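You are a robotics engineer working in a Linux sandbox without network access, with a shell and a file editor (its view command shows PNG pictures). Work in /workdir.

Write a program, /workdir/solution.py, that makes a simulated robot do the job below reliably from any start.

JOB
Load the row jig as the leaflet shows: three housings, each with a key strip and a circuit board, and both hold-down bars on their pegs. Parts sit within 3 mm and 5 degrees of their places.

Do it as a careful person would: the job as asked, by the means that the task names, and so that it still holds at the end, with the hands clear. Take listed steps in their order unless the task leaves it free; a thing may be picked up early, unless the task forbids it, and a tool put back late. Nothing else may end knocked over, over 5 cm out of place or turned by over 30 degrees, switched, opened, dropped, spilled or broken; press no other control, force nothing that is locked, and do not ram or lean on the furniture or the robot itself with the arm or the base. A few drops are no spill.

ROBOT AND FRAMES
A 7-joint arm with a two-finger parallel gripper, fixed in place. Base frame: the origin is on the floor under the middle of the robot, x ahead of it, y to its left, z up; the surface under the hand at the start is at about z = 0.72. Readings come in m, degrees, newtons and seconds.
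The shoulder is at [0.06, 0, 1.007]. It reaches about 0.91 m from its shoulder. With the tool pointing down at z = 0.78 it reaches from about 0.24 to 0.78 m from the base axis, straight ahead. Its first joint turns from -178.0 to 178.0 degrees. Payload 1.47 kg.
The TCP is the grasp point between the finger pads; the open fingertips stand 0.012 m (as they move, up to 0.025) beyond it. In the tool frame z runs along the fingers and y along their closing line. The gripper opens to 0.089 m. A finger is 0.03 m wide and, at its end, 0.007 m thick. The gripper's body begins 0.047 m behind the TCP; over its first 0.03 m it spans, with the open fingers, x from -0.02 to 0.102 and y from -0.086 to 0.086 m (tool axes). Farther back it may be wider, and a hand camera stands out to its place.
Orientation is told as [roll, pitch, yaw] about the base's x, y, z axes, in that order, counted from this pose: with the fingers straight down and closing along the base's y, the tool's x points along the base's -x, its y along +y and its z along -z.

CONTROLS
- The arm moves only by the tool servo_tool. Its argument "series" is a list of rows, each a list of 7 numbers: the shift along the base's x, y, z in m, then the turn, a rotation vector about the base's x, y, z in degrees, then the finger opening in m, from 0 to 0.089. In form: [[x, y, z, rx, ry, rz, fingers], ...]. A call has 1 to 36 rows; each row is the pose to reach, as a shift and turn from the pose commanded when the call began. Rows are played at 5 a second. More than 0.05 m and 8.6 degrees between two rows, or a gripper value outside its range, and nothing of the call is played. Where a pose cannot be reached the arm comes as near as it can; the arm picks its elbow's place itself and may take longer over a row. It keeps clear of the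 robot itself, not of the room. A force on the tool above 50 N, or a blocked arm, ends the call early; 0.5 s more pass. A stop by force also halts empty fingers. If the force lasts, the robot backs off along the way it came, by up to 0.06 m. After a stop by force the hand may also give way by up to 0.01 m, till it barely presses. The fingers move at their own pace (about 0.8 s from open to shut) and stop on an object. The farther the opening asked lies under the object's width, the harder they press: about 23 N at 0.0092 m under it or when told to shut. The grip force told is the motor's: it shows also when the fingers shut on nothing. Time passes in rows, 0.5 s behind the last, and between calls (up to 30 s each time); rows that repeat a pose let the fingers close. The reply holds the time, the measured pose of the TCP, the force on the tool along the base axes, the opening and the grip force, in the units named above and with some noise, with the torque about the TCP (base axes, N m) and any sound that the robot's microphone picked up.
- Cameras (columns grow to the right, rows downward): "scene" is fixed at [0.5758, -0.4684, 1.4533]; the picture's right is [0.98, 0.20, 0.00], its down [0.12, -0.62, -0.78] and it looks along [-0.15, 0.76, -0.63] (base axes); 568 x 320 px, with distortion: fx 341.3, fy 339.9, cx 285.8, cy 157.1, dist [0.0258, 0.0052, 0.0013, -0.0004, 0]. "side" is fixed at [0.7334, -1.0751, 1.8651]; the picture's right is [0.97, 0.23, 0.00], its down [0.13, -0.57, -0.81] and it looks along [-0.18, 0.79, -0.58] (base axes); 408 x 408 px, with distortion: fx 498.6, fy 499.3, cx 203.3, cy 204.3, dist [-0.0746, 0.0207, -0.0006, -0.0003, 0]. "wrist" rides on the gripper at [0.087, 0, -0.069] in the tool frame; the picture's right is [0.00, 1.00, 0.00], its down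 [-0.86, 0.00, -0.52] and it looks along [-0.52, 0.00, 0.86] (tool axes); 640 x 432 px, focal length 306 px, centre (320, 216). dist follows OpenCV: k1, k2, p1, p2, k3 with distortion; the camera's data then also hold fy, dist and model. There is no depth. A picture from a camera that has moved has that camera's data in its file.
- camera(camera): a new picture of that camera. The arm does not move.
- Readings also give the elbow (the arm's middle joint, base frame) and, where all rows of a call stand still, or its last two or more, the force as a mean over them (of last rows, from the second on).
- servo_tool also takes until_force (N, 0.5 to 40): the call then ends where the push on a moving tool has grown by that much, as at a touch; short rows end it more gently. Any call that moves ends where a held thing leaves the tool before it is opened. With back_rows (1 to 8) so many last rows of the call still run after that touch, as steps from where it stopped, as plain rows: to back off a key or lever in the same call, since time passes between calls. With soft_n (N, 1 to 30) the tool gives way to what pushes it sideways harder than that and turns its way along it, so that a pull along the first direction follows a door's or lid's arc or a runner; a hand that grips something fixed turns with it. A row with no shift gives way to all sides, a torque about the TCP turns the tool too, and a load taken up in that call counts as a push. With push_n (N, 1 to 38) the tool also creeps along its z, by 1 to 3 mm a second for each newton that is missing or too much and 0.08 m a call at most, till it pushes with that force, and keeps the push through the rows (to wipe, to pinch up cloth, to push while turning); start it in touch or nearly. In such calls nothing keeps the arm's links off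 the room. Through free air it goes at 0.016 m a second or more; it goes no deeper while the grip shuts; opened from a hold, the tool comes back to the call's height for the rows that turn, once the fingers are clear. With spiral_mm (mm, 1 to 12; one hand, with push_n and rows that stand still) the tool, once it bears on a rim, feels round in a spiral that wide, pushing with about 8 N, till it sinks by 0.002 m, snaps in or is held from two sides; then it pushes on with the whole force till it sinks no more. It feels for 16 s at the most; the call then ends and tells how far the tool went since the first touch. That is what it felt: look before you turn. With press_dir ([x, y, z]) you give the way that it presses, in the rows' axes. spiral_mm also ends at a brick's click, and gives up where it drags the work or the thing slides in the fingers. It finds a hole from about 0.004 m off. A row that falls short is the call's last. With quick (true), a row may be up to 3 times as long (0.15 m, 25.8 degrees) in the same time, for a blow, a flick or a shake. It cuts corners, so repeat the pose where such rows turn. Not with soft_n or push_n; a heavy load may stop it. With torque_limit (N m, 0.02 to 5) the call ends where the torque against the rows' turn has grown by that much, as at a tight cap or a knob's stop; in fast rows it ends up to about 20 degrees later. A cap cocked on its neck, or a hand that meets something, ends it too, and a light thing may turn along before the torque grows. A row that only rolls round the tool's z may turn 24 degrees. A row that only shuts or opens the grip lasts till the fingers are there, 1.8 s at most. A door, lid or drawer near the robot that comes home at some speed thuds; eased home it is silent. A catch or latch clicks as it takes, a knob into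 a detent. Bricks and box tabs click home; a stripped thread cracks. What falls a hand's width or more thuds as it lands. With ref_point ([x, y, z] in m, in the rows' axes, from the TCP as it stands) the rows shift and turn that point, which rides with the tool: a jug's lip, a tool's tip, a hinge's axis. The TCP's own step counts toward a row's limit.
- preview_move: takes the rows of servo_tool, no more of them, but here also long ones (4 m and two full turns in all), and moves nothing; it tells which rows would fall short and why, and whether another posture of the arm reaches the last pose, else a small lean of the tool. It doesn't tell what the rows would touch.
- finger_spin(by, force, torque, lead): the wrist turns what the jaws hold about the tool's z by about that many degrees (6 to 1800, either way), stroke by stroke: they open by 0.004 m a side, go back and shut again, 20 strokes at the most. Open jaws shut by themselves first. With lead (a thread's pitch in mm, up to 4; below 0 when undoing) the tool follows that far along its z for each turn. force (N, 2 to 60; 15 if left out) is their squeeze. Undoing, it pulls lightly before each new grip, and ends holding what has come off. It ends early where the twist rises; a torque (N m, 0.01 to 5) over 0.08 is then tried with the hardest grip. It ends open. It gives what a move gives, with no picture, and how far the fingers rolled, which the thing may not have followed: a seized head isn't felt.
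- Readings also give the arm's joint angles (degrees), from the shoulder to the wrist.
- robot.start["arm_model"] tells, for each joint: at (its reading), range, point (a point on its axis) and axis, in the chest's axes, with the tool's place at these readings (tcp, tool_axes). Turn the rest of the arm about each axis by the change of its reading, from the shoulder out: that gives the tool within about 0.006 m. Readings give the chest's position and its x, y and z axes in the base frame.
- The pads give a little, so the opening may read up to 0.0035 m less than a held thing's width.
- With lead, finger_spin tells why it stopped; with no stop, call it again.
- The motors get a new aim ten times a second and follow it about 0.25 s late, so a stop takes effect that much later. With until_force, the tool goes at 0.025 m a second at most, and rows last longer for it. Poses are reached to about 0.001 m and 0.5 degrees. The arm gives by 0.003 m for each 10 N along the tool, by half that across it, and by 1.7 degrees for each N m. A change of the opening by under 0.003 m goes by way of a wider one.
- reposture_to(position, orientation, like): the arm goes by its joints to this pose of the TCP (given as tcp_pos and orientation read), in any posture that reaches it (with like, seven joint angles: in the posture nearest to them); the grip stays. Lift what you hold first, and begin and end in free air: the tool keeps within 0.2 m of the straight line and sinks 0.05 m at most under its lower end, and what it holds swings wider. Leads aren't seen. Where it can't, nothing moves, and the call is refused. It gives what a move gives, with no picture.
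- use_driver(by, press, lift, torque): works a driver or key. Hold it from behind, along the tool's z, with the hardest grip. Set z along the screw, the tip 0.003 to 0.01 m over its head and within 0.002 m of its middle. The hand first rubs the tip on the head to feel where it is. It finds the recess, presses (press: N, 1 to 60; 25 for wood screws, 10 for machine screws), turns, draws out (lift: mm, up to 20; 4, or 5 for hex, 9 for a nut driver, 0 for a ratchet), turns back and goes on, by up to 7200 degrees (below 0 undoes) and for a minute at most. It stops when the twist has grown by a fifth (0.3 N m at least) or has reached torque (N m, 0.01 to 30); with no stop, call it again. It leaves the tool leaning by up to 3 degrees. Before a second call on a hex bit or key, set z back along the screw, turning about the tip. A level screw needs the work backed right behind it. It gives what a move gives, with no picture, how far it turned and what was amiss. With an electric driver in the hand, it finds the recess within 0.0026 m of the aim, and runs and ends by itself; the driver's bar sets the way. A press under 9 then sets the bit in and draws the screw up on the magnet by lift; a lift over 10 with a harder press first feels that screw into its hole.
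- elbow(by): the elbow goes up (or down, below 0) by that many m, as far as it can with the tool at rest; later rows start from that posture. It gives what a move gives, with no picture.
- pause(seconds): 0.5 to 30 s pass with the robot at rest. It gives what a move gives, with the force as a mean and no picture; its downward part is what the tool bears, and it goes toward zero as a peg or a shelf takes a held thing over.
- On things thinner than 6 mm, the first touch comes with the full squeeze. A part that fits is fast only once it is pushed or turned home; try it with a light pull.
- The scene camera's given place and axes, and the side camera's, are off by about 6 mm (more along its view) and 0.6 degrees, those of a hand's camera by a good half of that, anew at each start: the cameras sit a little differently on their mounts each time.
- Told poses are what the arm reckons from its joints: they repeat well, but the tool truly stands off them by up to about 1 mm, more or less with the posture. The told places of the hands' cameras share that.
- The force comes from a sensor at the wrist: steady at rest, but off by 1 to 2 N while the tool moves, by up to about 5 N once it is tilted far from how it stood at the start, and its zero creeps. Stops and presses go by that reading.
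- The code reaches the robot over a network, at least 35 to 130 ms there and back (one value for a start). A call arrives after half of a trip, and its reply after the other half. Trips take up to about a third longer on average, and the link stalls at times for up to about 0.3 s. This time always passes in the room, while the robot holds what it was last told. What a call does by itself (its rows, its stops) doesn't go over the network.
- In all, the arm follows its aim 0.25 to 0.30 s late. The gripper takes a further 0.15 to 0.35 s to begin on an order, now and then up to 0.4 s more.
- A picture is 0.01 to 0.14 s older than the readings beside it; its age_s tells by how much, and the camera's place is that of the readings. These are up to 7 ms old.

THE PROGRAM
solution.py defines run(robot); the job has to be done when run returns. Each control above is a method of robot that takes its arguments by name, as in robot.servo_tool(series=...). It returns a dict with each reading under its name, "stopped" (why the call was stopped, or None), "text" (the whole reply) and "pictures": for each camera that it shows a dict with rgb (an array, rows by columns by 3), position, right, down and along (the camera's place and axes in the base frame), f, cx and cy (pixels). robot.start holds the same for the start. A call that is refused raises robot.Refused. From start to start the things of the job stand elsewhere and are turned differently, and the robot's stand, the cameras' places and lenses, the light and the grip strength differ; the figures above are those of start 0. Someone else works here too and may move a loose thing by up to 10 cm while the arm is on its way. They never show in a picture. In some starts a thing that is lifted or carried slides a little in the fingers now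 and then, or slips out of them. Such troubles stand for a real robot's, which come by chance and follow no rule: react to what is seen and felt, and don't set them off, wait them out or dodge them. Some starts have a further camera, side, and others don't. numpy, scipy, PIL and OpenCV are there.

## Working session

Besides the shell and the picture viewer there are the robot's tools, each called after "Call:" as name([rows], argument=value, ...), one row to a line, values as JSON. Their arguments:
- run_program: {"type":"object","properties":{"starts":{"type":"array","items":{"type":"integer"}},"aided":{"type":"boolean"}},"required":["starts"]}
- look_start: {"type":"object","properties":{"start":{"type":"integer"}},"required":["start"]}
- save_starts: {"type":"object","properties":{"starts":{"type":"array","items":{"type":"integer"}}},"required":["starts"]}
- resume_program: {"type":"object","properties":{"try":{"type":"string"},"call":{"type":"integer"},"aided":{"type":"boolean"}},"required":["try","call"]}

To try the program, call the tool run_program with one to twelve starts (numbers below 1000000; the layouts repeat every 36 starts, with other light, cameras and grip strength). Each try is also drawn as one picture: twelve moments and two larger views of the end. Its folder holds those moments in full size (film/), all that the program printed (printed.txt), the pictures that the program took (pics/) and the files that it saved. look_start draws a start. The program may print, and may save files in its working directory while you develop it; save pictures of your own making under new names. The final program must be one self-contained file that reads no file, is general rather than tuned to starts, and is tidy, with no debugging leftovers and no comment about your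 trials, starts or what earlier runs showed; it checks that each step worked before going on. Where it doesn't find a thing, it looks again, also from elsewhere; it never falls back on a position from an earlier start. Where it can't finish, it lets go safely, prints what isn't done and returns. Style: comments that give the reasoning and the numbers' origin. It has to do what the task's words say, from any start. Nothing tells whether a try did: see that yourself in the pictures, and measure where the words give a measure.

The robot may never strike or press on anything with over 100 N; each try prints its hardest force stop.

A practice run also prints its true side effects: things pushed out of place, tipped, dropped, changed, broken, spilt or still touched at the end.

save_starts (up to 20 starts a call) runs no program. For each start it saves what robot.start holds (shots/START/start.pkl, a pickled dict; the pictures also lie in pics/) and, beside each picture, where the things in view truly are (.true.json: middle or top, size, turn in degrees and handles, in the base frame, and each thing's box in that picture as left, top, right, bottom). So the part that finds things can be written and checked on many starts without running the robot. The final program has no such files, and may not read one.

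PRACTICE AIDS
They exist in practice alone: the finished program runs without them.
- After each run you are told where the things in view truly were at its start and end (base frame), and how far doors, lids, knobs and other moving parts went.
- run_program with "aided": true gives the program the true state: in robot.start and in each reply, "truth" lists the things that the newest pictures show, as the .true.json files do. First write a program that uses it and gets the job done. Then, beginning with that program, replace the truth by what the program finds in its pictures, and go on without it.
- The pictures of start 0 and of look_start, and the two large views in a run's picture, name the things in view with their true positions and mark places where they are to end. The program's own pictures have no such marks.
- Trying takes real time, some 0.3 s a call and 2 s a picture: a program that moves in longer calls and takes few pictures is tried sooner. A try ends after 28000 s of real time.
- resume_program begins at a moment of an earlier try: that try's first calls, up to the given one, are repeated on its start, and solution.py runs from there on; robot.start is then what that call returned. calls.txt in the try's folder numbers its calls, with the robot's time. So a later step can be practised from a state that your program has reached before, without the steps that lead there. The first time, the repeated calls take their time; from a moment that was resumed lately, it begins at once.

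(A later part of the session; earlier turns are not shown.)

```bash
cd /workdir && sed -n 900,1405p solution.py
```

```text
        for P in poses:
            self.arm.travel(P)
            views.append(self.arm.look())
        # Where the jig is in sight, it shows by how much the arm is off in this posture.
        seen = fit(JIG, self.jig, masked(views, self.things()[1:]), 2 * KNOWN, NEAR)
        if seen.score > 0.6 and seen.seen > 0.3 * len(views):
            for view in views:
                view.camera = self.jig @ inv(seen.pose) @ view.camera
        return views

    def look_round(self, T, height=0.22):
        """Three views from the corners of a triangle, which give heights and tilts too."""
        return self.look_at(T, height, np.array([(0.055, -0.03), (0, 0.05), (-0.055, -0.03)]))

    def scan(self, kind, views, centre, half_size, fallen, count):
        """Replaces what is known of the loose parts of a kind in this region by what the views show.
        Parts that may have `fallen` are also looked for at other heights and on their other sides."""
        region = flat(*centre[:2, 3], BENCH, yaw_of(self.jig))
        self.parts = [p for p in self.parts if p.kind is not kind or p.seat
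                      or (np.abs((inv(region) @ p.pose)[:2, 3]) > half_size).any()]
        yaws = np.arange(0, 360 if kind is BOARD else 180, 2) * DEG
        rough = sorted((hit for z in (HEIGHTS if fallen else [kind.lies])
                        for hit in search(kind.shape, views, raised(region, z), half_size, yaws, 2 * MM, count)),
                       key=lambda hit: -hit[0])
        views = masked(views, self.things(but=[p for p in self.parts if p.doubt or p.kind is kind]))
        fits = []
        for score, T in rough:
            known = [p for p in self.parts if p.kind is kind]
            known += [Part(kind, f.pose) for f in fits if f.score >= kind.good]
            if score < 0.2 or any(p.is_at(T) for p in known):
                continue
            ways = [T, T @ flat(0, 0, 0, np.pi)] if kind is HOUSING else [T]
            best = max((refit(kind.shape, way, views, LOOSE, kind.good, 1) for way in ways), key=lambda f: f.score)
            # A bar looks much the same from below, so once a grip has failed every way up is tried.
            if score > 0.3 and (best.score < kind.good or self.failed):
                ways += [rolled(T, roll * DEG) for roll in kind.rests if fallen]
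                best = max([best] + [refit(kind.shape, way, views, FALLEN, kind.good, 6) for way in ways],
                           key=lambda f: f.score)
            fits.append(best)
        for f in sorted(fits, key=lambda f: -f.score):
            # Seen edge on, an outline shrinks to a line that fits almost anywhere.
            if (f.score >= kind.sure and f.seen > 0.6 and tilt_of(f.pose @ kind.shape.upper_side(f.pose)[0]) < 70 * DEG
                    and has_colour(kind.shape, f.pose, views)
                    and not any(p.kind is kind and p.is_at(f.pose) for p in self.parts)):
                self.parts.append(Part(kind, f.pose))

    def sweep(self, kinds, repeat):
        """Looks along the whole bench, to both sides of the jig. A repeated sweep is more thorough,
        and looks from other places. At 0.18 m from one to the next, every spot is in two pictures."""
        stations = np.arange(-0.42, 0.5, 0.18) + 0.06 * (0, 0, -1, 1)[repeat]
        if (inv(self.jig) @ self.arm.tool)[0, 3] > 0:
            stations = stations[::-1]
        views = [view for u in stations for view in self.look_at(
            self.jig @ flat(u, 0, 0), 0.32, np.array([(0, -0.05), (0, 0.1)] if repeat else [(0, 0.02)]))]
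        for kind in kinds:
            # No part is moved or falls as far as 0.2 m beyond where its kind lay; there, edges are those of cartons.
            far = max((abs((inv(self.jig) @ T)[0, 3]) + 0.2 for k, T in self.homes if k is kind), default=0.64)
            self.scan(kind, views, self.jig @ flat(0, 0.06, 0), (min(far, 0.64), 0.32), repeat > 0, 12 if repeat else 7)

    def find_parts(self):
        self.sweep(KINDS, repeat=0)
        self.homes = [(p.kind, p.pose) for p in self.parts]

    def recheck(self, part):
        """Measures a part where it should be; if it is not there, searches the surroundings."""
        views = self.look_round(part.pose)
        found = refit(part.kind.shape, part.pose, masked(views, self.things(but=[part])), LOOSE, part.kind.good, 3)
        # A part that sat, and was not touched since, may be partly covered by now; a weaker fit will do for it.
        if found.score >= part.kind.good and not self.failed or found.score >= part.kind.sure and part.passed:
            part.pose, part.doubt = found.pose, False
        else:
            self.scan(part.kind, views, part.pose, (0.15, 0.15), True, 5)
        self.inspect(views, part.pose, 0.06)

    def nearest(self, kind, T):
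        """The loose part of this kind that lies nearest to T, as just seen; None if there is none to be found."""
        repeat = 0
        while True:
            loose = [p for p in self.parts if p.kind is kind and not p.seat]
            part = min(loose, key=lambda p: apart(p.pose, T)[0], default=None)
            if part and part.doubt:
                self.recheck(part)
            elif part or repeat == 3:
                return part
            else:
                repeat += 1
                self.sweep([kind], repeat)

    def inspect(self, views, centre, radius):
        """Looks whether the seated parts within this radius still sit."""
        for seat in self.seats:
            part = self.part_in(seat.name)
            if not part or apart(part.pose, centre)[0] > radius or self.covered(part):
                continue
            if seat.base is None or self.part_in(seat.base.name):
                found = refit(part.kind.shape, part.pose, masked(views, self.things(but=[part])), LOOSE,
                              part.kind.good, 2)
                if found.seen < 0.4 * len(views):
                    continue
                before, part.pose = part.pose, found.pose
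                if found.score >= part.kind.sure and self.sits(part, seat):
                    continue
                part.pose = before      # a closer look begins from the closer measurement
            part.seat, part.doubt = None, True

    def inspect_all(self):
        self.touched = self.upset = False
        self.inspect(self.look_round(self.jig, 0.25), self.jig, 0.2)

    # ------------------------------------------------------------ taking

    def choose_grip(self, part, place):
        """The grip that has room and is within reach, both where the part lies and at its place.
        Costs of a few units rank what works; 20 and more mark what is tried only for want of anything else."""
        relief = Relief(self.jig, self.things(but=[part]))
        route = [raised(P, 0.04) for P in self.route(part, place)]
        lies = roll_of(part.pose)
        # What seems upright is taken as such; once a grip has failed, it may have rolled more than it seems.
        over = max(abs(lies) / DEG, 15 if self.failed else 0)
        grips = [g for g in part.kind.grips for low, high in [g.rolls or (0, 40)] if low <= over <= high]
        options = []
        # Leaning along the pads adds reach; leaning a little across them makes room for one finger.
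        pitches, rolls = (0, -10, -20, -30, 10, 20, 30), (0, -5, 5)
        for grip, flip, pitch, roll in product(grips or part.kind.grips, (0, 1), pitches, rolls):
            G = hand(grip, flip, pitch * DEG, roll * DEG, lies)
            take, leave = part.pose @ G, place @ G
            shut, wide = grip.width * MM, (grip.width + 2 * grip.gap) * MM
            short = max(0, relief.depth(take, np.vstack([finger_points(shut), finger_points(wide), BODY])) + 0.5 * MM)
            body = apply(inv(self.jig) @ take, BODY)
            cost = grip.cost + abs(pitch) / 8 + abs(roll) / 2 + 3 * short / (grip.spare * MM)
            cost += 20 * (short > grip.spare * MM) + 50 * (body[:, 2].min() < 0.035)
            cost += 40 * max(0, body[:, 1].max() - 0.2)                     # the leaflet
            # What cannot be brought all the way is set down and taken anew, so the taking counts most.
            stages = [(2, [take, raised(take, 0.05)])]
            if grip.rolls and grip.yaw:
                cost += max(0, abs(least_roll(G)) - 35 * DEG) / (5 * DEG)   # from 35 degrees a bar falls upright
            if not grip.rolls:
                cost += max(0, relief.depth(leave, finger_points(shut))) / (4 * MM)
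                cost += max(0, G[:3, 3] @ G[:3, 0]) / 0.02                  # the camera belongs over the longer end
                stages.append((1, [leave] + [P @ G for P in route]))
            for weight, poses in stages:
                reach, twist = np.max([(stretch(T), abs(roll_joint(T))) for T in poses], 0)
                cost += weight * (150 * max(0, reach - 0.95) + 30 * (reach > REACH))
                cost += weight * max(0, twist - 115 * DEG) / (20 * DEG)
            # A failure tells against that very hold, and less against all of its style.
            for other, T in self.failed:
                if (other.yaw, other.rolls) == (grip.yaw, grip.rolls) and np.abs(T - take)[:3, 3].max() < 0.07:
                    cost += 3 + 3 * (np.abs(T - take).max() < 0.01)
            options.append((cost, grip, G, min(short, grip.spare * MM)))
        return min(options, key=lambda option: option[0])[1:]

    def draw_nearer(self, part):
        """Pulls in a part that no grip reaches. The shut fingers reach farther, since they can lean straight
        outward; they go down behind it, or behind a wall of it, as near to its middle as the arm gets."""
        arm, points = self.arm, finger_points(0)
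        middle, G = flat(*part.pose[:3, 3], azimuth(part.pose)), hand(SHUT, 0, -40 * DEG, 0)
        inward = -middle[:3, 0]
        everything = Relief(self.jig, self.things(), margin=4)
        itself = Relief(self.jig, [(part.kind.shape, part.pose)])

        def cost(T):
            # 5 mm up, the tips are over a housing's floor and below the top of a strip.
            hooks = everything.depth(T, points) < 5 * MM < itself.depth(pose(0.02 * inward) @ T, points)
            return (not hooks) + 10 * max(0, stretch(T) - 0.97) + apart(T, middle)[0]

        down = min((middle @ mm(x, y, 0) @ G for x, y in product(range(-140, 141, 7), repeat=2)), key=cost)
        if arm.travel(raised(down, 0.04), 0):
            arm.move(down, step=3 * MM, until_force=3)
            arm.move(raised(arm.tool, 2 * MM))
            arm.move(pose(0.08 * inward) @ arm.tool, step=5 * MM, until_force=8)
            part.pose = pose(0.06 * inward) @ part.pose
            arm.move(pose((0, 0, 0.035) - 0.01 * inward) @ arm.tool, step=0.015, hold=0)

    def pick(self, part, place):
        """Takes the part and lifts it. Tells whether it is held so that it can be put in its place."""
        arm, kind = self.arm, part.kind
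        grip, G, short = self.choose_grip(part, place)
        if stretch(part.pose @ G) > REACH:
            self.draw_nearer(part)
            raise Mishap('it lay out of reach')
        wide = (grip.width + 2 * grip.gap) * MM
        closing = (part.pose @ G)[:3, 1]
        up = np.cross(np.cross(closing, (0, 0, 1)), closing) / np.hypot(*closing[:2])      # along the pads

        def above(height):
            return pose(height * up) @ part.pose @ G

        # The part may have been moved meanwhile, so it is measured once more from right above.
        arrived = arm.travel(raised(above(0.015), 0.04), wide)
        found = refit(kind.shape, part.pose, masked([arm.look()], self.things(but=[part])), LYING, kind.good, 2)
        part.doubt = True
        self.failed.append((grip, above(0)))
        if found.score < kind.sure:
            raise Mishap('it is not where it was')
        part.pose = found.pose
        clear = (grip.spare + 8) * MM
        if not (arrived and arm.move(above(clear), until_force=5)):
            raise Mishap('the hand does not get to it')
        arm.settle(above(clear), finger_points(wide), 1.2 * MM)
        arm.move(above(short), step=3 * MM, until_force=3)
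        if (arm.tool - above(0))[:3, 3] @ up > (grip.spare + 0.5) * MM:
            raise Mishap('the fingers meet something')
        # 12 mm under the width gives the full grip force. A part that has rolled is less sure in its width.
        arm.fingers((grip.width - 12) * MM)
        if abs(arm.opening - grip.width * MM) > (7 if grip.rolls else 3.5) * MM:
            arm.fingers(wide)
            raise Mishap('the fingers did not close on it')
        # Closing centres the part between the pads; along them it stays where it was seen.
        miss = (inv(arm.tool) @ above(0))[:3, 3] * (1, 0, 1)
        self.held, self.width = pose(miss) @ inv(G), arm.opening
        taken = arm.tool
        self.hold(part, raised(taken, 0.02), step=0.01)
        if not (grip.rolls or self.watch(part)):
            self.hold(part, taken, until_force=3)
            self.let_go()
            raise Mishap('it does not sit right in the fingers')
        self.failed.clear()
        return not grip.rolls

    def hold(self, part, *targets, **options):
        """A move with a part in the fingers, which close further if it is gone."""
        arrived = self.arm.move(*targets, **options)
        self.check_hold(part)
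        return arrived

    def check_hold(self, part):
        part.pose = self.arm.tool @ self.held
        if self.arm.opening < self.width - 3.5 * MM:        # more than the pads can give
            self.held = None
            raise Mishap('it slipped out of the fingers')

    def watch(self, part):
        """Measures how the part sits in the fingers; gives the view, or None if it isn't made out."""
        kind, view = part.kind, self.arm.look()
        self.check_hold(part)
        guess = view.tool @ self.held
        found = fit(kind.shape, guess, [view], FIRM, NEAR)
        slid = refit(kind.shape, guess, [view], SLID, kind.good, 0 if found.score >= kind.good else 16)
        if slid.score > found.score + 0.06:
            found = slid
        if found.score < kind.sure:
            return None
        self.held, part.pose = inv(view.tool) @ found.pose, found.pose
        return view

    def let_go(self):
        """Eases the grip first, or the pads would flick a light part round as they spring back.
        Opens by just 3 mm a side, since the fingers stand close to other things, and rises clear."""
        self.arm.fingers(self.width - 3 * MM)
        self.arm.fingers(self.width + 6 * MM)
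        self.held = None
        self.arm.move(raised(self.arm.tool, 0.035), step=0.015, hold=0)

    # ------------------------------------------------------------ carrying and placing

    def route(self, part, goal):
        """The corners of the part's way, at the bench's height. It first goes across to the goal's row
        and then along it, and so passes over no other row."""
        start, end = inv(self.jig) @ part.pose, inv(self.jig) @ goal
        (u, v), (u_end, v_end) = start[:2, 3], end[:2, 3]
        corners = [(u, v, start)]
        far = abs(u - u_end) > 0.06
        beside = 0.185 + part.kind.half[0]      # 33 mm clear of the jig; any farther out costs reach
        u = np.clip(u, -beside, beside) if far else u
        if apart(start, end)[1] > 30 * DEG:
            # A wide turn is made level with the jig's middle, away from the leaflet and the robot.
            corners += [(u, 0, start), (u, 0, end)]
        if far:
            row = v_end - 0.02 * (part.kind is STRIP)       # a strip that slips should land inside its housing
            corners += [(u, row, end), (u_end, row, end)]
        return [self.jig @ pose((x, y, 0), turn_of(like)) for x, y, like in corners + [(u_end, v_end, end)]]

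    def carry(self, part, goal):
        """Brings the part over the goal, just high enough, so that nothing comes to harm if it slips."""
        corners = self.route(part, goal)
        way = [corners[0] @ inv(self.held)]
        for P in corners[1:]:
            T = P @ inv(self.held)
            if apart(way[-1], T)[1] > 30 * DEG:     # the turn is made about the part's middle
                middle = halfway(way[-1], T)
                way.append(flat(*(P - middle @ self.held)[:3, 3]) @ middle)
            way.append(T)
        relief = Relief(self.jig, self.things(but=[part]), margin=3)
        points = np.vstack([apply(self.held, faces(part.kind.shape.boxes, 5 * MM)), finger_points(self.width), BODY])
        needed = max(relief.depth(T, points) for A, B in zip(way, way[1:]) for T in leg(A, B, 4 * MM))
        # The parts' rest, which isn't in the relief, is 15 mm high; 8 mm allow for a slide in the fingers.
        height = max(needed + 8 * MM, 0.027, max(goal[2, 3] + part.kind.entry, part.pose[2, 3]) - self.jig[2, 3])
        way = [raised(T, height) for T in way]
        # So low over the work, the arm goes at the pace at which a touch stops it; 12 N is twice the sensor's error.
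        if not self.hold(part, *way, until_force=12):
            raise Mishap('the way is blocked')

    def release_pose(self, part, place):
        """Where the part is to be let go. The fingers that hold a strip or a board stand over the housing's
        rim; it is brought down until they almost touch, and falls level for the last centimetre or so."""
        depth = Relief(self.jig, self.things(but=[part])).depth(place @ inv(self.held), finger_points(self.width))
        return raised(place, depth + 2 * MM if depth > 3 * MM else 0)

    def seen_place(self, seat, view):
        """The seat's place as this one picture has it, and how well what bears it is made out.
        Where the part is measured in the same picture, the errors of arm and camera cancel."""
        base = self.part_in(seat.base.name) if seat.base else None
        known = self.place_of(seat) @ inv(seat.offset)
        others = [(p.kind.shape, p.pose) for p in self.parts if p is not base]
        seen = fit(base.kind.shape if base else JIG, known, masked([view], others), KNOWN * (2, 2, 1, 1, 1, 2), NEAR)
        return (seen.pose if seen.score > 0.5 else known) @ seat.offset, seen.score

    def put(self, part, seat):
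        """Lines the carried part up over its place and lowers it. Tells whether it got there."""
        arm, kind = self.arm, part.kind
        blocked = 0
        for tries in range(16):
            view = self.watch(part)
            if not view or blocked == 5:
                return False
            place, score = self.seen_place(seat, view)
            if seat.base and score < 0.3:       # no better than chance: the housing is gone from its nest
                return False
            goal = self.release_pose(part, place)
            hangs = goal[2, 3] > place[2, 3]
            if not hangs:       # what has met a rim is tried a little to either side, within its play
                goal = goal @ mm(0, (0, -0.6, -1.2, 0.6, 1.2)[blocked], 0)
            down, corners = goal @ inv(self.held), apply(self.held, part.corners())
            if tilt_of(down @ DOWN) > 40 * DEG:
                return False
            miss = apply(view.tool, corners) - apply(down, corners)
            aside, high = np.linalg.norm(miss[:, :2], axis=1).max(), miss[:, 2]
            # A strip's keys have 0.6 mm of play. Where the arm doesn't manage that, more and more has to do.
            play = (0.5 + 0.1 * tries) * MM
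            # What is 10 mm into guides or onto pegs finds the rest of its way.
            if aside < (play if hangs else 2 * MM) and high.max() < max(2.5 * MM, kind.entry - 10 * MM):
                return True
            if (aside < (2 * MM if hangs else play + 0.5 * MM) and high.max() < kind.entry + 2.5 * MM
                    and (high.min() > kind.entry - 2.5 * MM or hangs and not arm.stopped)):
                if not self.hold(part, raised(down, 0 if hangs else -1 * MM), step=3 * MM, until_force=4):
                    blocked += 1
                elif hangs:
                    arm.settle(down, corners, 0.35 * MM)
            else:
                if high.min() < kind.entry - 3 * MM:
                    self.hold(part, raised(arm.tool, kind.entry - high.min()), step=0.01, hold=0)
                if self.hold(part, raised(down, kind.entry), step=0.01, until_force=5):
                    arm.settle(raised(down, kind.entry), corners, (1 if hangs else 0.6) * MM)
                else:
                    blocked += 1
        return False

    def rub_home(self, part, seat):
        """A strip whose keys have caught on the rims of their holes lies too close to the wall to be gripped.
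        Dragged sideways it would only roll; rubbed lengthwise with the shut fingers, it yields to the least
        sideways push. So it is first brought level and then over the holes."""
        arm, place = self.arm, self.place_of(seat)
        G = min((hand(SHUT, flip, 0, 0) for flip in (0, 1)), key=lambda G: abs(roll_joint(place @ G)))
        _, y, z = apply(inv(place) @ part.pose, (0, 0, 8.7 * MM))
        room = (-5.5 * MM, 2.5 * MM)        # for the fingers' 14 mm between the display's frame and the wall
        top = place @ flat(0, np.clip(y - 1 * MM, *room), z) @ G
        if not arm.travel(raised(top, 0.02), 0):
            raise Mishap('the hand does not get to it')
        arm.settle(raised(top, 0.02), finger_points(0), 0.7 * MM)
        arm.move(raised(top, -3 * MM), step=2 * MM, until_force=2)
        for _ in range(6):
            arm.move(arm.tool, hold=4, push_n=4)
            view = arm.look()
            found = refit(STRIP.shape, part.pose, [view], FALLEN, 0.9, 12)
            _, y, z = (inv(place) @ arm.tool @ inv(G))[:3, 3]
            if found.score < STRIP.sure or z > 0.019:
                break
            part.pose = found.pose
            miss = inv(self.seen_place(seat, view)[0]) @ part.pose
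            if miss[2, 3] < 1.5 * MM:
                break
            roll = turn_of(miss)[0]
            push = np.sign(roll) * 2.5 * MM if abs(roll) > 6 * DEG else -miss[1, 3] - np.sign(miss[1, 3]) * 1 * MM
            # The bosses, 10.9 mm high, leave the fingers 5 mm to either side.
            stroke = (12 if z > 12.2 * MM else 3) * MM
            arm.move(*[place @ flat(x, np.clip(y + share * push, *room), z) @ G
                       for x, share in ((stroke, 0.3), (-stroke, 0.9), (0, 1))], step=3 * MM)
        arm.move(raised(arm.tool, 0.035), step=0.015, hold=0)

    def lay_aside(self, part):
        """Sets the part down on a free place where one of its kind lay, to be taken anew."""
        homes = [T for kind, T in self.homes if kind is part.kind]
        relief = Relief(self.jig, self.things(but=[part]), margin=5)
        points = faces(part.kind.shape.boxes, 5 * MM)
        home = min(homes, key=lambda T: 20 * max(0, relief.depth(T, points)) + apart(T, part.pose)[0]
                   + 10 * max(0, stretch(T @ inv(self.held)) - 0.97), default=part.pose)
        if part.pose[:3, 0] @ home[:3, 0] < 0:
            home = home @ flat(0, 0, 0, np.pi)
        self.carry(part, home)
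        self.hold(part, home @ inv(self.held), step=4 * MM, until_force=3)
        self.let_go()

    def turn_back(self, part):
        """Brings a part that has rolled over to the open bench where the housings lay, and turns it toward upright.
        Held lengthwise, it is turned by leaning the hand. Held across, it is set down and brushed over."""
        arm, G = self.arm, inv(self.held)
        relief = Relief(self.jig, self.things(but=[part]), margin=30)
        points, roll = faces(part.kind.shape.boxes, 5 * MM), least_roll(G)

        def cost(T):
            tool, turn = rolled(T, roll) @ G, abs(wrap(yaw_of(T) - yaw_of(part.pose)))
            return (50 * max(0, relief.depth(T, points)) + 20 * max(0, stretch(tool) - 0.9)
                    + 20 * max(0, np.abs(apply(inv(self.jig) @ T, points)[:, 1]).max() - 0.16)     # as far as the jig
                    + 2 * (part.kind is STRIP and turn > 70 * DEG)      # it stays the way round that it was laid out
                    + 0.3 * abs(roll_joint(tool)) + 0.1 * turn)

        spots = [T for kind, T in self.homes if kind is HOUSING] or [flat(*part.pose[:2, 3], BENCH)]
        spot = min((T @ flat(0, 0, 0, turn * DEG) for T in spots for turn in range(0, 360, 15)), key=cost)
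        self.carry(part, rolled(spot, roll_of(part.pose)))
        down, bench = rolled(spot, roll) @ G, Relief(self.jig, [])
        down = raised(down, bench.depth(down, np.vstack([apply(self.held, points), finger_points(self.width)])))
        self.hold(part, raised(down, 0.03), until_force=15)     # in a leaning hand the force reads up to 5 N off
        self.hold(part, raised(down, 1 * MM), step=4 * MM, until_force=3)
        part.pose = spot
        self.let_go()
        if abs(G[0, 1]) < 0.5:
            # At 11.5 mm a finger passes over an upright part, but meets the upper edge of one that leans.
            # A bar that stands on its knob would only slide; it is met above the knob.
            height = (24 if abs(roll) > 135 * DEG else 11.5) * MM
            start = flat(*spot[:2, 3], BENCH + height + tip_length(0.06), yaw_of(down @ DOWN)) @ DOWN
            arm.fingers(0.06)
            arm.move(start, pose(np.sign(roll) * 0.045 * spot[:3, 1]) @ start, step=6 * MM, until_force=5)
            arm.move(raised(arm.tool, 0.035), hold=0)

    # ------------------------------------------------------------ the whole

    def bring(self, part, seat):
        """Brings the part to the seat. One that is not of the seat's kind is taken away from it."""
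        if part.kind is not seat.kind:
            return self.lay_aside(part) if self.pick(part, part.pose) else self.turn_back(part)
        place = self.place_of(seat)
        miss = apply(inv(place) @ part.pose, part.corners()) - part.corners()
        if part.kind is STRIP and (np.abs(miss) < (0.012, 0.009, 0.012)).all():
            return self.rub_home(part, seat)
        if not self.pick(part, place):
            return self.turn_back(part)
        self.carry(part, self.release_pose(part, place))
        if not self.put(part, seat):
            self.hold(part, raised(self.arm.tool, 0.015), step=0.01)
            self.lay_aside(part)
            raise Mishap('it does not go into its place')
        self.let_go()
        part.pose = place

    def handle(self, part, seat):
        self.touched, part.seat, part.passed = True, None, False
        try:
            self.bring(part, seat)
        except Mishap as mishap:
            print(f'{seat.name if part.kind is seat.kind else part.kind.name}: {mishap}')
            self.set_down()
            self.upset = True
        part.doubt = True

    def fill(self, seat, near):
        """One attempt at a seat, with the loose part that lies nearest to `near`. A part counts as seated only
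        once new pictures show it there. Gives where to go on looking, or None if nothing is left to try."""
        part = self.nearest(seat.kind, near)
        if self.upset:      # what falls or catches may drag other parts along
            self.inspect_all()
        if self.next_seat() is not seat:        # an earlier step has come undone
            return part.pose if part else near
        obstacle = self.in_the_way(seat)
        if part and self.sits(part, seat):
            part.seat, part.passed = seat.name, True
        elif obstacle and obstacle.doubt:
            self.recheck(obstacle)
        elif obstacle or part:
            self.handle(obstacle or part, seat)
        else:
            return None
        return part.pose if part else near

    def set_down(self):
        """Lowers whatever is still in the fingers until it bears, and lets go."""
        if self.held is not None:
            self.arm.move(raised(self.arm.tool, BENCH - (self.arm.tool @ self.held)[2, 3]), step=4 * MM, until_force=3)
            self.let_go()

    def load(self):
        """Fills the seats in order, looking over the jig after each of the leaflet's steps.
        Placing a part and checking it take two attempts; 16 for a seat allow for many a slip."""
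        while seat := self.next_seat():
            left_at = self.attempts[seat.name]
            left_at.append(self.fill(seat, left_at[-1] if left_at else self.place_of(seat)))
            if self.part_in(seat.name):
                if self.touched and all(self.part_in(s.name) for s in self.seats if s.kind is seat.kind):
                    self.inspect_all()
            elif left_at[-1] is None or len(left_at) > 15:
                break


def run(robot):
    job = Job(robot)
    try:
        if job.find_jig():
            job.find_parts()
            job.load()
        else:
            print('The jig was not found.')
    except robot.Refused as refusal:
        print(f'The robot refused a move: {refusal}')
    job.set_down()
    job.arm.move(raised(job.arm.tool, max(0, ABOVE_ALL + 0.08 - job.arm.tool[2, 3])))
    missing = [seat.name for seat in job.seats if not job.part_in(seat.name)]
    print(f'Not in place: {", ".join(missing)}.' if missing else 'The jig is loaded.')
```

Call:
run_program(starts=[504,507,510,513,516,519,522,525,528,531,534,537])

```text
start 504: the program ran to its end; ended at 700 s after 408 calls; force stops 0; side effects: none; picture: runs/062_start504/film.png
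truly, at the start (base frame, m): control panel housing middle [0.118, 0.539, 0.735], turned -53.0 degrees; rubber key strip middle [0.674, 0.275, 0.735], turned -44.0 degrees; display circuit board middle [0.525, 0.124, 0.738], turned -46.0 degrees; control panel housing middle [0.196, 0.619, 0.735], turned -44.0 degrees; rubber key strip middle [0.7, 0.297, 0.735], turned -46.0 degrees; display circuit board middle [0.58, 0.179, 0.738], turned -44.0 degrees; control panel housing middle [0.278, 0.689, 0.735], turned -51.0 degrees; rubber key strip middle [0.725, 0.32, 0.735], turned -45.0 degrees; display circuit board middle [0.635, 0.234, 0.738], turned -46.0 degrees; hold-down bar middle [0.691, 0.131, 0.735], turned -42.0 degrees; hold-down bar middle [0.766, 0.097, 0.735], turned 132.0 degrees
truly, at the end (base frame, m): control panel housing middle [0.363, 0.334, 0.745], turned -45.0 degrees; rubber key strip middle [0.378, 0.349, 0.737], turned -45.0 degrees; display circuit board middle [0.365, 0.336, 0.747], turned -45.0 degrees; control panel housing middle [0.425, 0.395, 0.745], turned -45.0 degrees; rubber key strip middle [0.44, 0.41, 0.737], turned -45.0 degrees; display circuit board middle [0.489, 0.46, 0.747], turned -45.0 degrees; control panel housing middle [0.487, 0.459, 0.745], turned -45.0 degrees; rubber key strip middle [0.503, 0.474, 0.737], turned -45.0 degrees; display circuit board middle [0.426, 0.397, 0.747], turned -45.0 degrees; hold-down bar middle [0.359, 0.462, 0.765], turned -45.0 degrees; hold-down bar middle [0.491, 0.329, 0.765], turned 135.0 degrees; leaflet middle [0.605, 0.629, 0.853], turned -44.0 degrees; foam parts rest middle [0.617, 0.214, 0.727], turned -45.0 degrees
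truly, parts that move: mailer left inner wall turns from 90 (shut) to 0 (open) degrees: 0 at the start, 0 to 0 on the way, 0 at the end
The jig is loaded.

start 507: the program ran to its end; ended at 650 s after 376 calls; force stops 0; side effects: none; picture: runs/062_start507/film.png
truly, at the start (base frame, m): control panel housing middle [0.078, 0.494, 0.735], turned -40.0 degrees; rubber key strip middle [0.624, 0.243, 0.735], turned -45.0 degrees; display circuit board middle [0.473, 0.094, 0.738], turned -47.0 degrees; control panel housing middle [0.166, 0.579, 0.735], turned -52.0 degrees; rubber key strip middle [0.649, 0.265, 0.735], turned -46.0 degrees; display circuit board middle [0.528, 0.149, 0.738], turned -44.0 degrees; control panel housing middle [0.256, 0.653, 0.735], turned -45.0 degrees; rubber key strip middle [0.675, 0.287, 0.735], turned -45.0 degrees; display circuit board middle [0.584, 0.203, 0.738], turned -46.0 degrees; hold-down bar middle [0.647, 0.111, 0.735], turned -44.0 degrees; hold-down bar middle [0.699, 0.09, 0.735], turned -42.0 degrees; foam parts rest middle [0.564, 0.182, 0.727], turned -46.0 degrees; key carton middle [0.778, -0.135, 0.728], turned 43.0 degrees
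truly, at the end (base frame, m): control panel housing middle [0.327, 0.299, 0.745], turned -45.0 degrees; rubber key strip middle [0.342, 0.314, 0.737], turned -45.0 degrees; display circuit board middle [0.454, 0.425, 0.747], turned -45.0 degrees; control panel housing middle [0.389, 0.36, 0.745], turned -45.0 degrees; rubber key strip middle [0.404, 0.376, 0.737], turned -45.0 degrees; display circuit board middle [0.326, 0.301, 0.747], turned -45.0 degrees; control panel housing middle [0.452, 0.423, 0.745], turned -45.0 degrees; rubber key strip middle [0.467, 0.438, 0.737], turned -45.0 degrees; display circuit board middle [0.39, 0.363, 0.747], turned -45.0 degrees; hold-down bar middle [0.322, 0.426, 0.765], turned -45.0 degrees; hold-down bar middle [0.454, 0.294, 0.765], turned -45.0 degrees; leaflet middle [0.576, 0.593, 0.853], turned -46.0 degrees; foam parts rest middle [0.564, 0.182, 0.727], turned -46.0 degrees
truly, parts that move: mailer left inner wall turns from 90 (shut) to 0 (open) degrees: 0 at the start, 0 to 0 on the way, 0 at the end
left hold-down bar: it slipped out of the fingers
The jig is loaded.

start 510: the program ran to its end; ended at 773 s after 435 calls; force stops 0; side effects: none; picture: runs/062_start510/film.png
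truly, at the start (base frame, m): control panel housing middle [0.338, 0.243, 0.735], turned -91.0 degrees; rubber key strip middle [0.509, -0.334, 0.735], turned -90.0 degrees; display circuit board middle [0.297, -0.333, 0.738], turned -91.0 degrees; control panel housing middle [0.435, 0.262, 0.735], turned 91.0 degrees; rubber key strip middle [0.542, -0.336, 0.735], turned -91.0 degrees; display circuit board middle [0.374, -0.334, 0.738], turned -89.0 degrees; control panel housing middle [0.573, 0.242, 0.735], turned -79.0 degrees; rubber key strip middle [0.576, -0.338, 0.735], turned -90.0 degrees; display circuit board middle [0.453, -0.334, 0.738], turned -91.0 degrees; hold-down bar middle [0.424, -0.444, 0.735], turned -90.0 degrees; hold-down bar middle [0.452, -0.545, 0.735], turned 94.0 degrees; foam parts rest middle [0.424, -0.335, 0.727], turned -90.0 degrees; leaflet middle [0.725, -0.141, 0.853], turned -89.0 degrees
truly, at the end (base frame, m): control panel housing middle [0.343, -0.07, 0.745], turned -90.0 degrees; rubber key strip middle [0.364, -0.069, 0.737], turned -90.0 degrees; display circuit board middle [0.522, -0.068, 0.747], turned -90.0 degrees; control panel housing middle [0.43, -0.069, 0.745], turned -90.0 degrees; rubber key strip middle [0.451, -0.069, 0.737], turned -90.0 degrees; display circuit board middle [0.345, -0.069, 0.747], turned -90.0 degrees; control panel housing middle [0.519, -0.069, 0.745], turned -90.0 degrees; rubber key strip middle [0.54, -0.069, 0.737], turned -90.0 degrees; display circuit board middle [0.432, -0.068, 0.747], turned -89.0 degrees; hold-down bar middle [0.429, 0.024, 0.765], turned -90.0 degrees; hold-down bar middle [0.43, -0.163, 0.765], turned 90.0 degrees; leaflet middle [0.725,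 -0.141, 0.853], turned -89.0 degrees; foam parts rest middle [0.424, -0.335, 0.727], turned -90.0 degrees
truly, parts that move: mailer left inner wall turns from 90 (shut) to 0 (open) degrees: 0 at the start, 0 to 0 on the way, 0 at the end
The jig is loaded.

start 513: the program ran to its end; ended at 826 s after 465 calls; force stops 0; side effects: none; picture: runs/062_start513/film.png
truly, at the start (base frame, m): control panel housing middle [0.142, 0.521, 0.735], turned -50.0 degrees; rubber key strip middle [0.663, 0.265, 0.735], turned -45.0 degrees; display circuit board middle [0.512, 0.116, 0.738], turned -47.0 degrees; control panel housing middle [0.201, 0.618, 0.735], turned -47.0 degrees; rubber key strip middle [0.688, 0.287, 0.735], turned -46.0 degrees; display circuit board middle [0.568, 0.17, 0.738], turned -44.0 degrees; control panel housing middle [0.335, 0.78, 0.735], turned 40.0 degrees; rubber key strip middle [0.713, 0.309, 0.735], turned -45.0 degrees; display circuit board middle [0.623, 0.225, 0.738], turned -46.0 degrees; hold-down bar middle [0.692, 0.142, 0.735], turned -45.0 degrees; hold-down bar middle [0.769, 0.051, 0.735], turned 108.0 degrees; foam parts rest middle [0.604, 0.204, 0.727], turned -45.0 degrees
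truly, at the end (base frame, m): control panel housing middle [0.363, 0.334, 0.745], turned -45.0 degrees; rubber key strip middle [0.378, 0.35, 0.737], turned -45.0 degrees; display circuit board middle [0.489, 0.46, 0.747], turned -44.0 degrees; control panel housing middle [0.426, 0.397, 0.745], turned -45.0 degrees; rubber key strip middle [0.44, 0.411, 0.737], turned -45.0 degrees; display circuit board middle [0.364, 0.335, 0.747], turned -44.0 degrees; control panel housing middle [0.488, 0.459, 0.745], turned -45.0 degrees; rubber key strip middle [0.503, 0.474, 0.737], turned -45.0 degrees; display circuit board middle [0.427, 0.398, 0.747], turned -45.0 degrees; hold-down bar middle [0.358, 0.462, 0.765], turned -45.0 degrees; hold-down bar middle [0.49, 0.33, 0.765], turned 135.0 degrees; leaflet middle [0.657, 0.578, 0.853], turned -43.0 degrees; foam parts rest middle [0.604, 0.204, 0.727], turned -45.0 degrees
truly, parts that move: mailer left inner wall turns from 90 (shut) to 0 (open) degrees: 0 at the start, 0 to 0 on the way, 0 at the end
back housing: the way is blocked
left hold-down bar: it slipped out of the fingers
The jig is loaded.

start 516: the program ran to its end; ended at 629 s after 353 calls; force stops 0; side effects: none; picture: runs/062_start516/film.png
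truly, at the start (base frame, m): control panel housing middle [0.011, 0.52, 0.735], turned -48.0 degrees; rubber key strip middle [0.568, 0.248, 0.735], turned -43.0 degrees; display circuit board middle [0.422, 0.093, 0.738], turned -45.0 degrees; control panel housing middle [0.102, 0.581, 0.735], turned -44.0 degrees; rubber key strip middle [0.593, 0.27, 0.735], turned -44.0 degrees; display circuit board middle [0.476, 0.15, 0.738], turned -42.0 degrees; control panel housing middle [0.165, 0.688, 0.735], turned -45.0 degrees; rubber key strip middle [0.617, 0.293, 0.735], turned -43.0 degrees; display circuit board middle [0.53, 0.206, 0.738], turned -44.0 degrees; hold-down bar middle [0.621, 0.077, 0.735], turned -46.0 degrees; hold-down bar middle [0.649, 0.031, 0.735], turned 139.0 degrees; foam parts rest middle [0.511, 0.185, 0.727], turned -44.0 degrees
truly, at the end (base frame, m): control panel housing middle [0.318, 0.361, 0.745], turned -45.0 degrees; rubber key strip middle [0.271, 0.314, 0.737], turned -45.0 degrees; display circuit board middle [0.257, 0.3, 0.747], turned -45.0 degrees; control panel housing middle [0.257, 0.299, 0.745], turned -45.0 degrees; rubber key strip middle [0.333, 0.376, 0.737], turned -45.0 degrees; display circuit board middle [0.381, 0.424, 0.747], turned -45.0 degrees; control panel housing middle [0.381, 0.424, 0.745], turned -45.0 degrees; rubber key strip middle [0.396, 0.438, 0.737], turned -45.0 degrees; display circuit board middle [0.318, 0.362, 0.747], turned -45.0 degrees; hold-down bar middle [0.253, 0.427, 0.765], turned -45.0 degrees; hold-down bar middle [0.385, 0.295, 0.765], turned 135.0 degrees; leaflet middle [0.463, 0.631, 0.853], turned -43.0 degrees; foam parts rest middle [0.511, 0.185, 0.727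], turned -44.0 degrees
truly, parts that move: mailer left inner wall turns from 90 (shut) to 0 (open) degrees: 0 at the start, 0 to 0 on the way, 0 at the end; mailer left wall top turns from 90 (shut) to 0 (open) degrees: 0 at the start, 0 to 0 on the way, 0 at the end
The jig is loaded.

start 519: the program ran to its end; ended at 1015 s after 596 calls; force stops 0; side effects: none; picture: runs/062_start519/film.png
truly, at the start (base frame, m): control panel housing middle [0.044, 0.481, 0.735], turned 143.0 degrees; rubber key strip middle [0.597, 0.199, 0.735], turned -47.0 degrees; display circuit board middle [0.44, 0.056, 0.738], turned -49.0 degrees; control panel housing middle [0.13, 0.547, 0.735], turned -47.0 degrees; rubber key strip middle [0.624, 0.22, 0.735], turned -48.0 degrees; display circuit board middle [0.498, 0.108, 0.738], turned -47.0 degrees; control panel housing middle [0.306, 0.705, 0.735], turned 42.0 degrees; rubber key strip middle [0.65, 0.241, 0.735], turned -48.0 degrees; display circuit board middle [0.556, 0.16, 0.738], turned -49.0 degrees; hold-down bar middle [0.648, 0.085, 0.735], turned -44.0 degrees; hold-down bar middle [0.735, -0.026, 0.735], turned 131.0 degrees; foam parts rest middle [0.536, 0.14, 0.727], turned -48.0 degrees
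truly, at the end (base frame, m): control panel housing middle [0.354, 0.326, 0.745], turned -45.0 degrees; rubber key strip middle [0.308, 0.278, 0.737], turned -45.0 degrees; display circuit board middle [0.292, 0.265, 0.747], turned -45.0 degrees; control panel housing middle [0.293, 0.263, 0.745], turned -45.0 degrees; rubber key strip middle [0.369, 0.34, 0.737], turned -45.0 degrees; display circuit board middle [0.418, 0.39, 0.747], turned -46.0 degrees; control panel housing middle [0.417, 0.388, 0.745], turned -45.0 degrees; rubber key strip middle [0.432, 0.403, 0.737], turned -45.0 degrees; display circuit board middle [0.354, 0.327, 0.747], turned -45.0 degrees; hold-down bar middle [0.287, 0.391, 0.765], turned -45.0 degrees; hold-down bar middle [0.42, 0.259, 0.765], turned 135.0 degrees; leaflet middle [0.565, 0.536, 0.853], turned -45.0 degrees; foam parts rest middle [0.536, 0.141, 0.727], turned -48.0 degrees
truly, parts that move: mailer left inner wall turns from 90 (shut) to 0 (open) degrees: 0 at the start, 0 to 0 on the way, 0 at the end
back housing: it slipped out of the fingers
middle key strip: it slipped out of the fingers
middle circuit board: it does not go into its place
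The jig is loaded.

start 522: the program ran to its end; ended at 689 s after 380 calls; force stops 0; side effects: none; picture: runs/062_start522/film.png
truly, at the start (base frame, m): control panel housing middle [0.084, 0.505, 0.735], turned -42.0 degrees; rubber key strip middle [0.627, 0.236, 0.735], turned -46.0 degrees; display circuit board middle [0.474, 0.089, 0.738], turned -47.0 degrees; control panel housing middle [0.154, 0.579, 0.735], turned -44.0 degrees; rubber key strip middle [0.653, 0.257, 0.735], turned -47.0 degrees; display circuit board middle [0.53, 0.142, 0.738], turned -45.0 degrees; control panel housing middle [0.26, 0.703, 0.735], turned -28.0 degrees; rubber key strip middle [0.678, 0.279, 0.735], turned -46.0 degrees; display circuit board middle [0.587, 0.196, 0.738], turned -47.0 degrees; hold-down bar middle [0.661, 0.087, 0.735], turned -43.0 degrees; hold-down bar middle [0.754, -0.004, 0.735], turned 124.0 degrees
truly, at the end (base frame, m): control panel housing middle [0.327, 0.299, 0.745], turned -45.0 degrees; rubber key strip middle [0.343, 0.314, 0.737], turned -45.0 degrees; display circuit board middle [0.454, 0.425, 0.747], turned -44.0 degrees; control panel housing middle [0.39, 0.361, 0.745], turned -45.0 degrees; rubber key strip middle [0.405, 0.376, 0.737], turned -45.0 degrees; display circuit board middle [0.329, 0.302, 0.747], turned -45.0 degrees; control panel housing middle [0.452, 0.424, 0.745], turned -45.0 degrees; rubber key strip middle [0.468, 0.438, 0.737], turned -45.0 degrees; display circuit board middle [0.391, 0.361, 0.747], turned -44.0 degrees; hold-down bar middle [0.322, 0.427, 0.765], turned -45.0 degrees; hold-down bar middle [0.455, 0.294, 0.765], turned 135.0 degrees; leaflet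 middle [0.628, 0.54, 0.853], turned -45.0 degrees; foam parts rest middle [0.567, 0.176, 0.727], turned -46.0 degrees
truly, parts that move: mailer left inner wall turns from 90 (shut) to 0 (open) degrees: 0 at the start, 0 to 0 on the way, 0 at the end; mailer left wall top turns from 90 (shut) to 0 (open) degrees: 0 at the start, 0 to 0 on the way, 0 at the end
middle housing: it is not where it was
The jig is loaded.

start 525: the program ran to its end; ended at 748 s after 467 calls; force stops 0; side effects: none; picture: runs/062_start525/film.png
truly, at the start (base frame, m): control panel housing middle [0.085, 0.488, 0.735], turned -45.0 degrees; rubber key strip middle [0.633, 0.256, 0.735], turned -45.0 degrees; display circuit board middle [0.483, 0.105, 0.738], turned -46.0 degrees; control panel housing middle [0.165, 0.596, 0.735], turned -48.0 degrees; rubber key strip middle [0.658, 0.278, 0.735], turned -46.0 degrees; display circuit board middle [0.538, 0.16, 0.738], turned -44.0 degrees; control panel housing middle [0.245, 0.672, 0.735], turned -53.0 degrees; rubber key strip middle [0.683, 0.3, 0.735], turned -45.0 degrees; display circuit board middle [0.593, 0.215, 0.738], turned -46.0 degrees; hold-down bar middle [0.671, 0.128, 0.735], turned -43.0 degrees; hold-down bar middle [0.738, 0.025, 0.735], turned -72.0 degrees; foam parts rest middle [0.574, 0.194, 0.727], turned -45.0 degrees
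truly, at the end (base frame, m): control panel housing middle [0.327, 0.299, 0.745], turned -45.0 degrees; rubber key strip middle [0.342, 0.313, 0.737], turned -45.0 degrees; display circuit board middle [0.328, 0.3, 0.747], turned -45.0 degrees; control panel housing middle [0.39, 0.361, 0.745], turned -45.0 degrees; rubber key strip middle [0.404, 0.376, 0.737], turned -45.0 degrees; display circuit board middle [0.391, 0.362, 0.747], turned -46.0 degrees; control panel housing middle [0.452, 0.422, 0.745], turned -45.0 degrees; rubber key strip middle [0.466, 0.438, 0.737], turned -45.0 degrees; display circuit board middle [0.452, 0.426, 0.747], turned -45.0 degrees; hold-down bar middle [0.323, 0.427, 0.765], turned -45.0 degrees; hold-down bar middle [0.455, 0.295, 0.765], turned -45.0 degrees; leaflet middle [0.589, 0.573, 0.853], turned -45.0 degrees; foam parts rest middle [0.574, 0.194, 0.727], turned -45.0 degrees
truly, parts that move: mailer left inner wall turns from 90 (shut) to 0 (open) degrees: 0 at the start, 0 to 0 on the way, 0 at the end
back circuit board: it slipped out of the fingers
The jig is loaded.

start 528: the program ran to its end; ended at 765 s after 453 calls; force stops 0; side effects: none; picture: runs/062_start528/film.png
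truly, at the start (base frame, m): control panel housing middle [0.151, 0.487, 0.735], turned -41.0 degrees; rubber key strip middle [0.69, 0.233, 0.735], turned -46.0 degrees; display circuit board middle [0.537, 0.085, 0.738], turned -47.0 degrees; control panel housing middle [0.233, 0.566, 0.735], turned -41.0 degrees; rubber key strip middle [0.715, 0.254, 0.735], turned -47.0 degrees; display circuit board middle [0.593, 0.139, 0.738], turned -45.0 degrees; control panel housing middle [0.302, 0.644, 0.735], turned -46.0 degrees; rubber key strip middle [0.741, 0.276, 0.735], turned -46.0 degrees; display circuit board middle [0.65, 0.193, 0.738], turned -47.0 degrees; hold-down bar middle [0.737, 0.117, 0.735], turned -45.0 degrees; hold-down bar middle [0.828, 0.017, 0.735], turned 153.0 degrees; foam parts rest middle [0.63, 0.172, 0.727], turned -46.0 degrees
truly, at the end (base frame, m): control panel housing middle [0.398, 0.298, 0.745], turned -45.0 degrees; rubber key strip middle [0.408, 0.309, 0.744], turned -45.0 degrees; display circuit board middle [0.537, 0.085, 0.738], turned -47.0 degrees; control panel housing middle [0.46, 0.361, 0.745], turned -45.0 degrees; rubber key strip middle [0.414, 0.316, 0.746], turned -45.0 degrees; display circuit board middle [0.593, 0.139, 0.738], turned -45.0 degrees; control panel housing middle [0.523, 0.423, 0.745], turned -45.0 degrees; rubber key strip middle [0.741, 0.276, 0.735], turned -46.0 degrees; display circuit board middle [0.65, 0.193, 0.738], turned -47.0 degrees; hold-down bar middle [0.737, 0.117, 0.735], turned -45.0 degrees; hold-down bar middle [0.828, 0.017, 0.735], turned 153.0 degrees; foam parts rest middle [0.63, 0.172, 0.727], turned -46.0 degrees; leaflet middle [0.681, 0.548, 0.853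], turned -46.0 degrees
truly, parts that move: mailer left inner wall turns from 90 (shut) to 0 (open) degrees: 0 at the start, 0 to 0 on the way, 0 at the end
back housing: it is not where it was
back housing: it slipped out of the fingers
front key strip: it slipped out of the fingers
front key strip: the fingers meet something
front key strip: the fingers meet something
front key strip: the fingers meet something
front key strip: the fingers did not close on it
front key strip: it does not go into its place
front key strip: the fingers did not close on it
front key strip: the fingers meet something
front key strip: the fingers meet something
front key strip: the hand does not get to it
front key strip: the hand does not get to it
front key strip: the fingers meet something
front key strip: the fingers meet something
front key strip: the fingers meet something
Not in place: front key strip, middle key strip, back key strip, front circuit board, middle circuit board, back circuit board, left hold-down bar, right hold-down bar.

start 531: the program ran to its end; ended at 683 s after 392 calls; force stops 0; side effects: none; picture: runs/062_start531/film.png
truly, at the start (base frame, m): control panel housing middle [0.078, 0.496, 0.735], turned -40.0 degrees; rubber key strip middle [0.632, 0.235, 0.735], turned -47.0 degrees; display circuit board middle [0.475, 0.092, 0.738], turned -49.0 degrees; control panel housing middle [0.173, 0.605, 0.735], turned -44.0 degrees; rubber key strip middle [0.659, 0.256, 0.735], turned -49.0 degrees; display circuit board middle [0.533, 0.144, 0.738], turned -47.0 degrees; control panel housing middle [0.279, 0.654, 0.737], turned -53.0 degrees; rubber key strip middle [0.685, 0.276, 0.735], turned -48.0 degrees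; display circuit board middle [0.591, 0.196, 0.738], turned -49.0 degrees; hold-down bar middle [0.652, 0.097, 0.735], turned -45.0 degrees; hold-down bar middle [0.745, 0.041, 0.735], turned -51.0 degrees
truly, at the end (base frame, m): control panel housing middle [0.327, 0.298, 0.745], turned -45.0 degrees; rubber key strip middle [0.342, 0.313, 0.737], turned -45.0 degrees; display circuit board middle [0.328, 0.299, 0.747], turned -44.0 degrees; control panel housing middle [0.452, 0.423, 0.745], turned -45.0 degrees; rubber key strip middle [0.404, 0.376, 0.737], turned -45.0 degrees; display circuit board middle [0.453, 0.424, 0.747], turned -45.0 degrees; control panel housing middle [0.39, 0.361, 0.745], turned -45.0 degrees; rubber key strip middle [0.467, 0.437, 0.737], turned -45.0 degrees; display circuit board middle [0.391, 0.363, 0.747], turned -45.0 degrees; hold-down bar middle [0.322, 0.426, 0.765], turned -45.0 degrees; hold-down bar middle [0.455, 0.294, 0.765], turned -45.0 degrees; leaflet middle [0.6, 0.572, 0.853], turned -45.0 degrees; foam parts rest middle [0.571, 0.176, 0.727], turned -48.0 degrees
truly, parts that move: mailer left inner wall turns from 90 (shut) to 0 (open) degrees: 0 at the start, 0 to 0 on the way, 0 at the end
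The jig is loaded.

start 534: the program ran to its end; ended at 777 s after 450 calls; force stops 0; side effects: none; picture: runs/062_start534/film.png
truly, at the start (base frame, m): control panel housing middle [0.155, 0.429, 0.735], turned -47.0 degrees; rubber key strip middle [0.707, 0.167, 0.735], turned -45.0 degrees; display circuit board middle [0.556, 0.018, 0.738], turned -47.0 degrees; control panel housing middle [0.234, 0.527, 0.735], turned -45.0 degrees; rubber key strip middle [0.733, 0.189, 0.735], turned -46.0 degrees; display circuit board middle [0.612, 0.072, 0.738], turned -45.0 degrees; control panel housing middle [0.331, 0.603, 0.735], turned -42.0 degrees; rubber key strip middle [0.758, 0.211, 0.735], turned -45.0 degrees; display circuit board middle [0.668, 0.127, 0.738], turned -46.0 degrees; hold-down bar middle [0.723, 0.027, 0.735], turned -45.0 degrees; hold-down bar middle [0.773, 0.007, 0.735], turned -50.0 degrees; leaflet middle [0.66, 0.502, 0.853], turned -46.0 degrees; foam parts rest middle [0.648, 0.106, 0.727], turned -46.0 degrees
truly, at the end (base frame, m): control panel housing middle [0.398, 0.227, 0.745], turned -45.0 degrees; rubber key strip middle [0.412, 0.242, 0.737], turned -45.0 degrees; display circuit board middle [0.399, 0.23, 0.747], turned -45.0 degrees; control panel housing middle [0.459, 0.29, 0.745], turned -45.0 degrees; rubber key strip middle [0.474, 0.305, 0.737], turned -45.0 degrees; display circuit board middle [0.522, 0.356, 0.747], turned -45.0 degrees; control panel housing middle [0.522, 0.353, 0.745], turned -45.0 degrees; rubber key strip middle [0.537, 0.368, 0.737], turned -45.0 degrees; display circuit board middle [0.46, 0.292, 0.747], turned -45.0 degrees; hold-down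 bar middle [0.394, 0.356, 0.765], turned -45.0 degrees; hold-down bar middle [0.526, 0.224, 0.765], turned -45.0 degrees; leaflet middle [0.66, 0.502, 0.853], turned -46.0 degrees; foam parts rest middle [0.648, 0.106, 0.727], turned -46.0 degrees
truly, parts that move: mailer left inner wall turns from 90 (shut) to 0 (open) degrees: 0 at the start, 0 to 0 on the way, 0 at the end
back housing: it is not where it was
middle key strip: it slipped out of the fingers
right hold-down bar: it slipped out of the fingers
The jig is loaded.

start 537: the program ran to its end; ended at 812 s after 484 calls; force stops 0; side effects: none; picture: runs/062_start537/film.png
truly, at the start (base frame, m): control panel housing middle [0.111, 0.445, 0.735], turned 148.0 degrees; rubber key strip middle [0.667, 0.203, 0.735], turned -45.0 degrees; display circuit board middle [0.515, 0.054, 0.738], turned -47.0 degrees; control panel housing middle [0.183, 0.547, 0.735], turned -46.0 degrees; rubber key strip middle [0.692, 0.225, 0.735], turned -46.0 degrees; display circuit board middle [0.571, 0.109, 0.738], turned -45.0 degrees; control panel housing middle [0.284, 0.627, 0.735], turned -44.0 degrees; rubber key strip middle [0.718, 0.246, 0.735], turned -46.0 degrees; display circuit board middle [0.627, 0.163, 0.738], turned -47.0 degrees; hold-down bar middle [0.682, 0.049, 0.735], turned -47.0 degrees; hold-down bar middle [0.741, -0.002, 0.735], turned -54.0 degrees
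truly, at the end (base frame, m): control panel housing middle [0.363, 0.263, 0.745], turned -45.0 degrees; rubber key strip middle [0.378, 0.278, 0.737], turned -45.0 degrees; display circuit board middle [0.364, 0.263, 0.747], turned -45.0 degrees; control panel housing middle [0.424, 0.325, 0.745], turned -45.0 degrees; rubber key strip middle [0.439, 0.34, 0.737], turned -45.0 degrees; display circuit board middle [0.487, 0.389, 0.747], turned -45.0 degrees; control panel housing middle [0.487, 0.388, 0.745], turned -45.0 degrees; rubber key strip middle [0.502, 0.404, 0.737], turned -45.0 degrees; display circuit board middle [0.425, 0.327, 0.747], turned -45.0 degrees; hold-down bar middle [0.358, 0.391, 0.765], turned -45.0 degrees; hold-down bar middle [0.491, 0.259, 0.765], turned -45.0 degrees; leaflet middle [0.61, 0.552, 0.853], turned -44.0 degrees; foam parts rest middle [0.607, 0.142, 0.727], turned -46.0 degrees
truly, parts that move: mailer left inner wall turns from 90 (shut) to 0 (open) degrees: 0 at the start, 0 to 0 on the way, 0 at the end; mailer left wall top turns from 90 (shut) to 0 (open) degrees: 0 at the start, 0 to 0 on the way, 0 at the end
middle housing: it does not go into its place
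middle key strip: it slipped out of the fingers
The jig is loaded.
```

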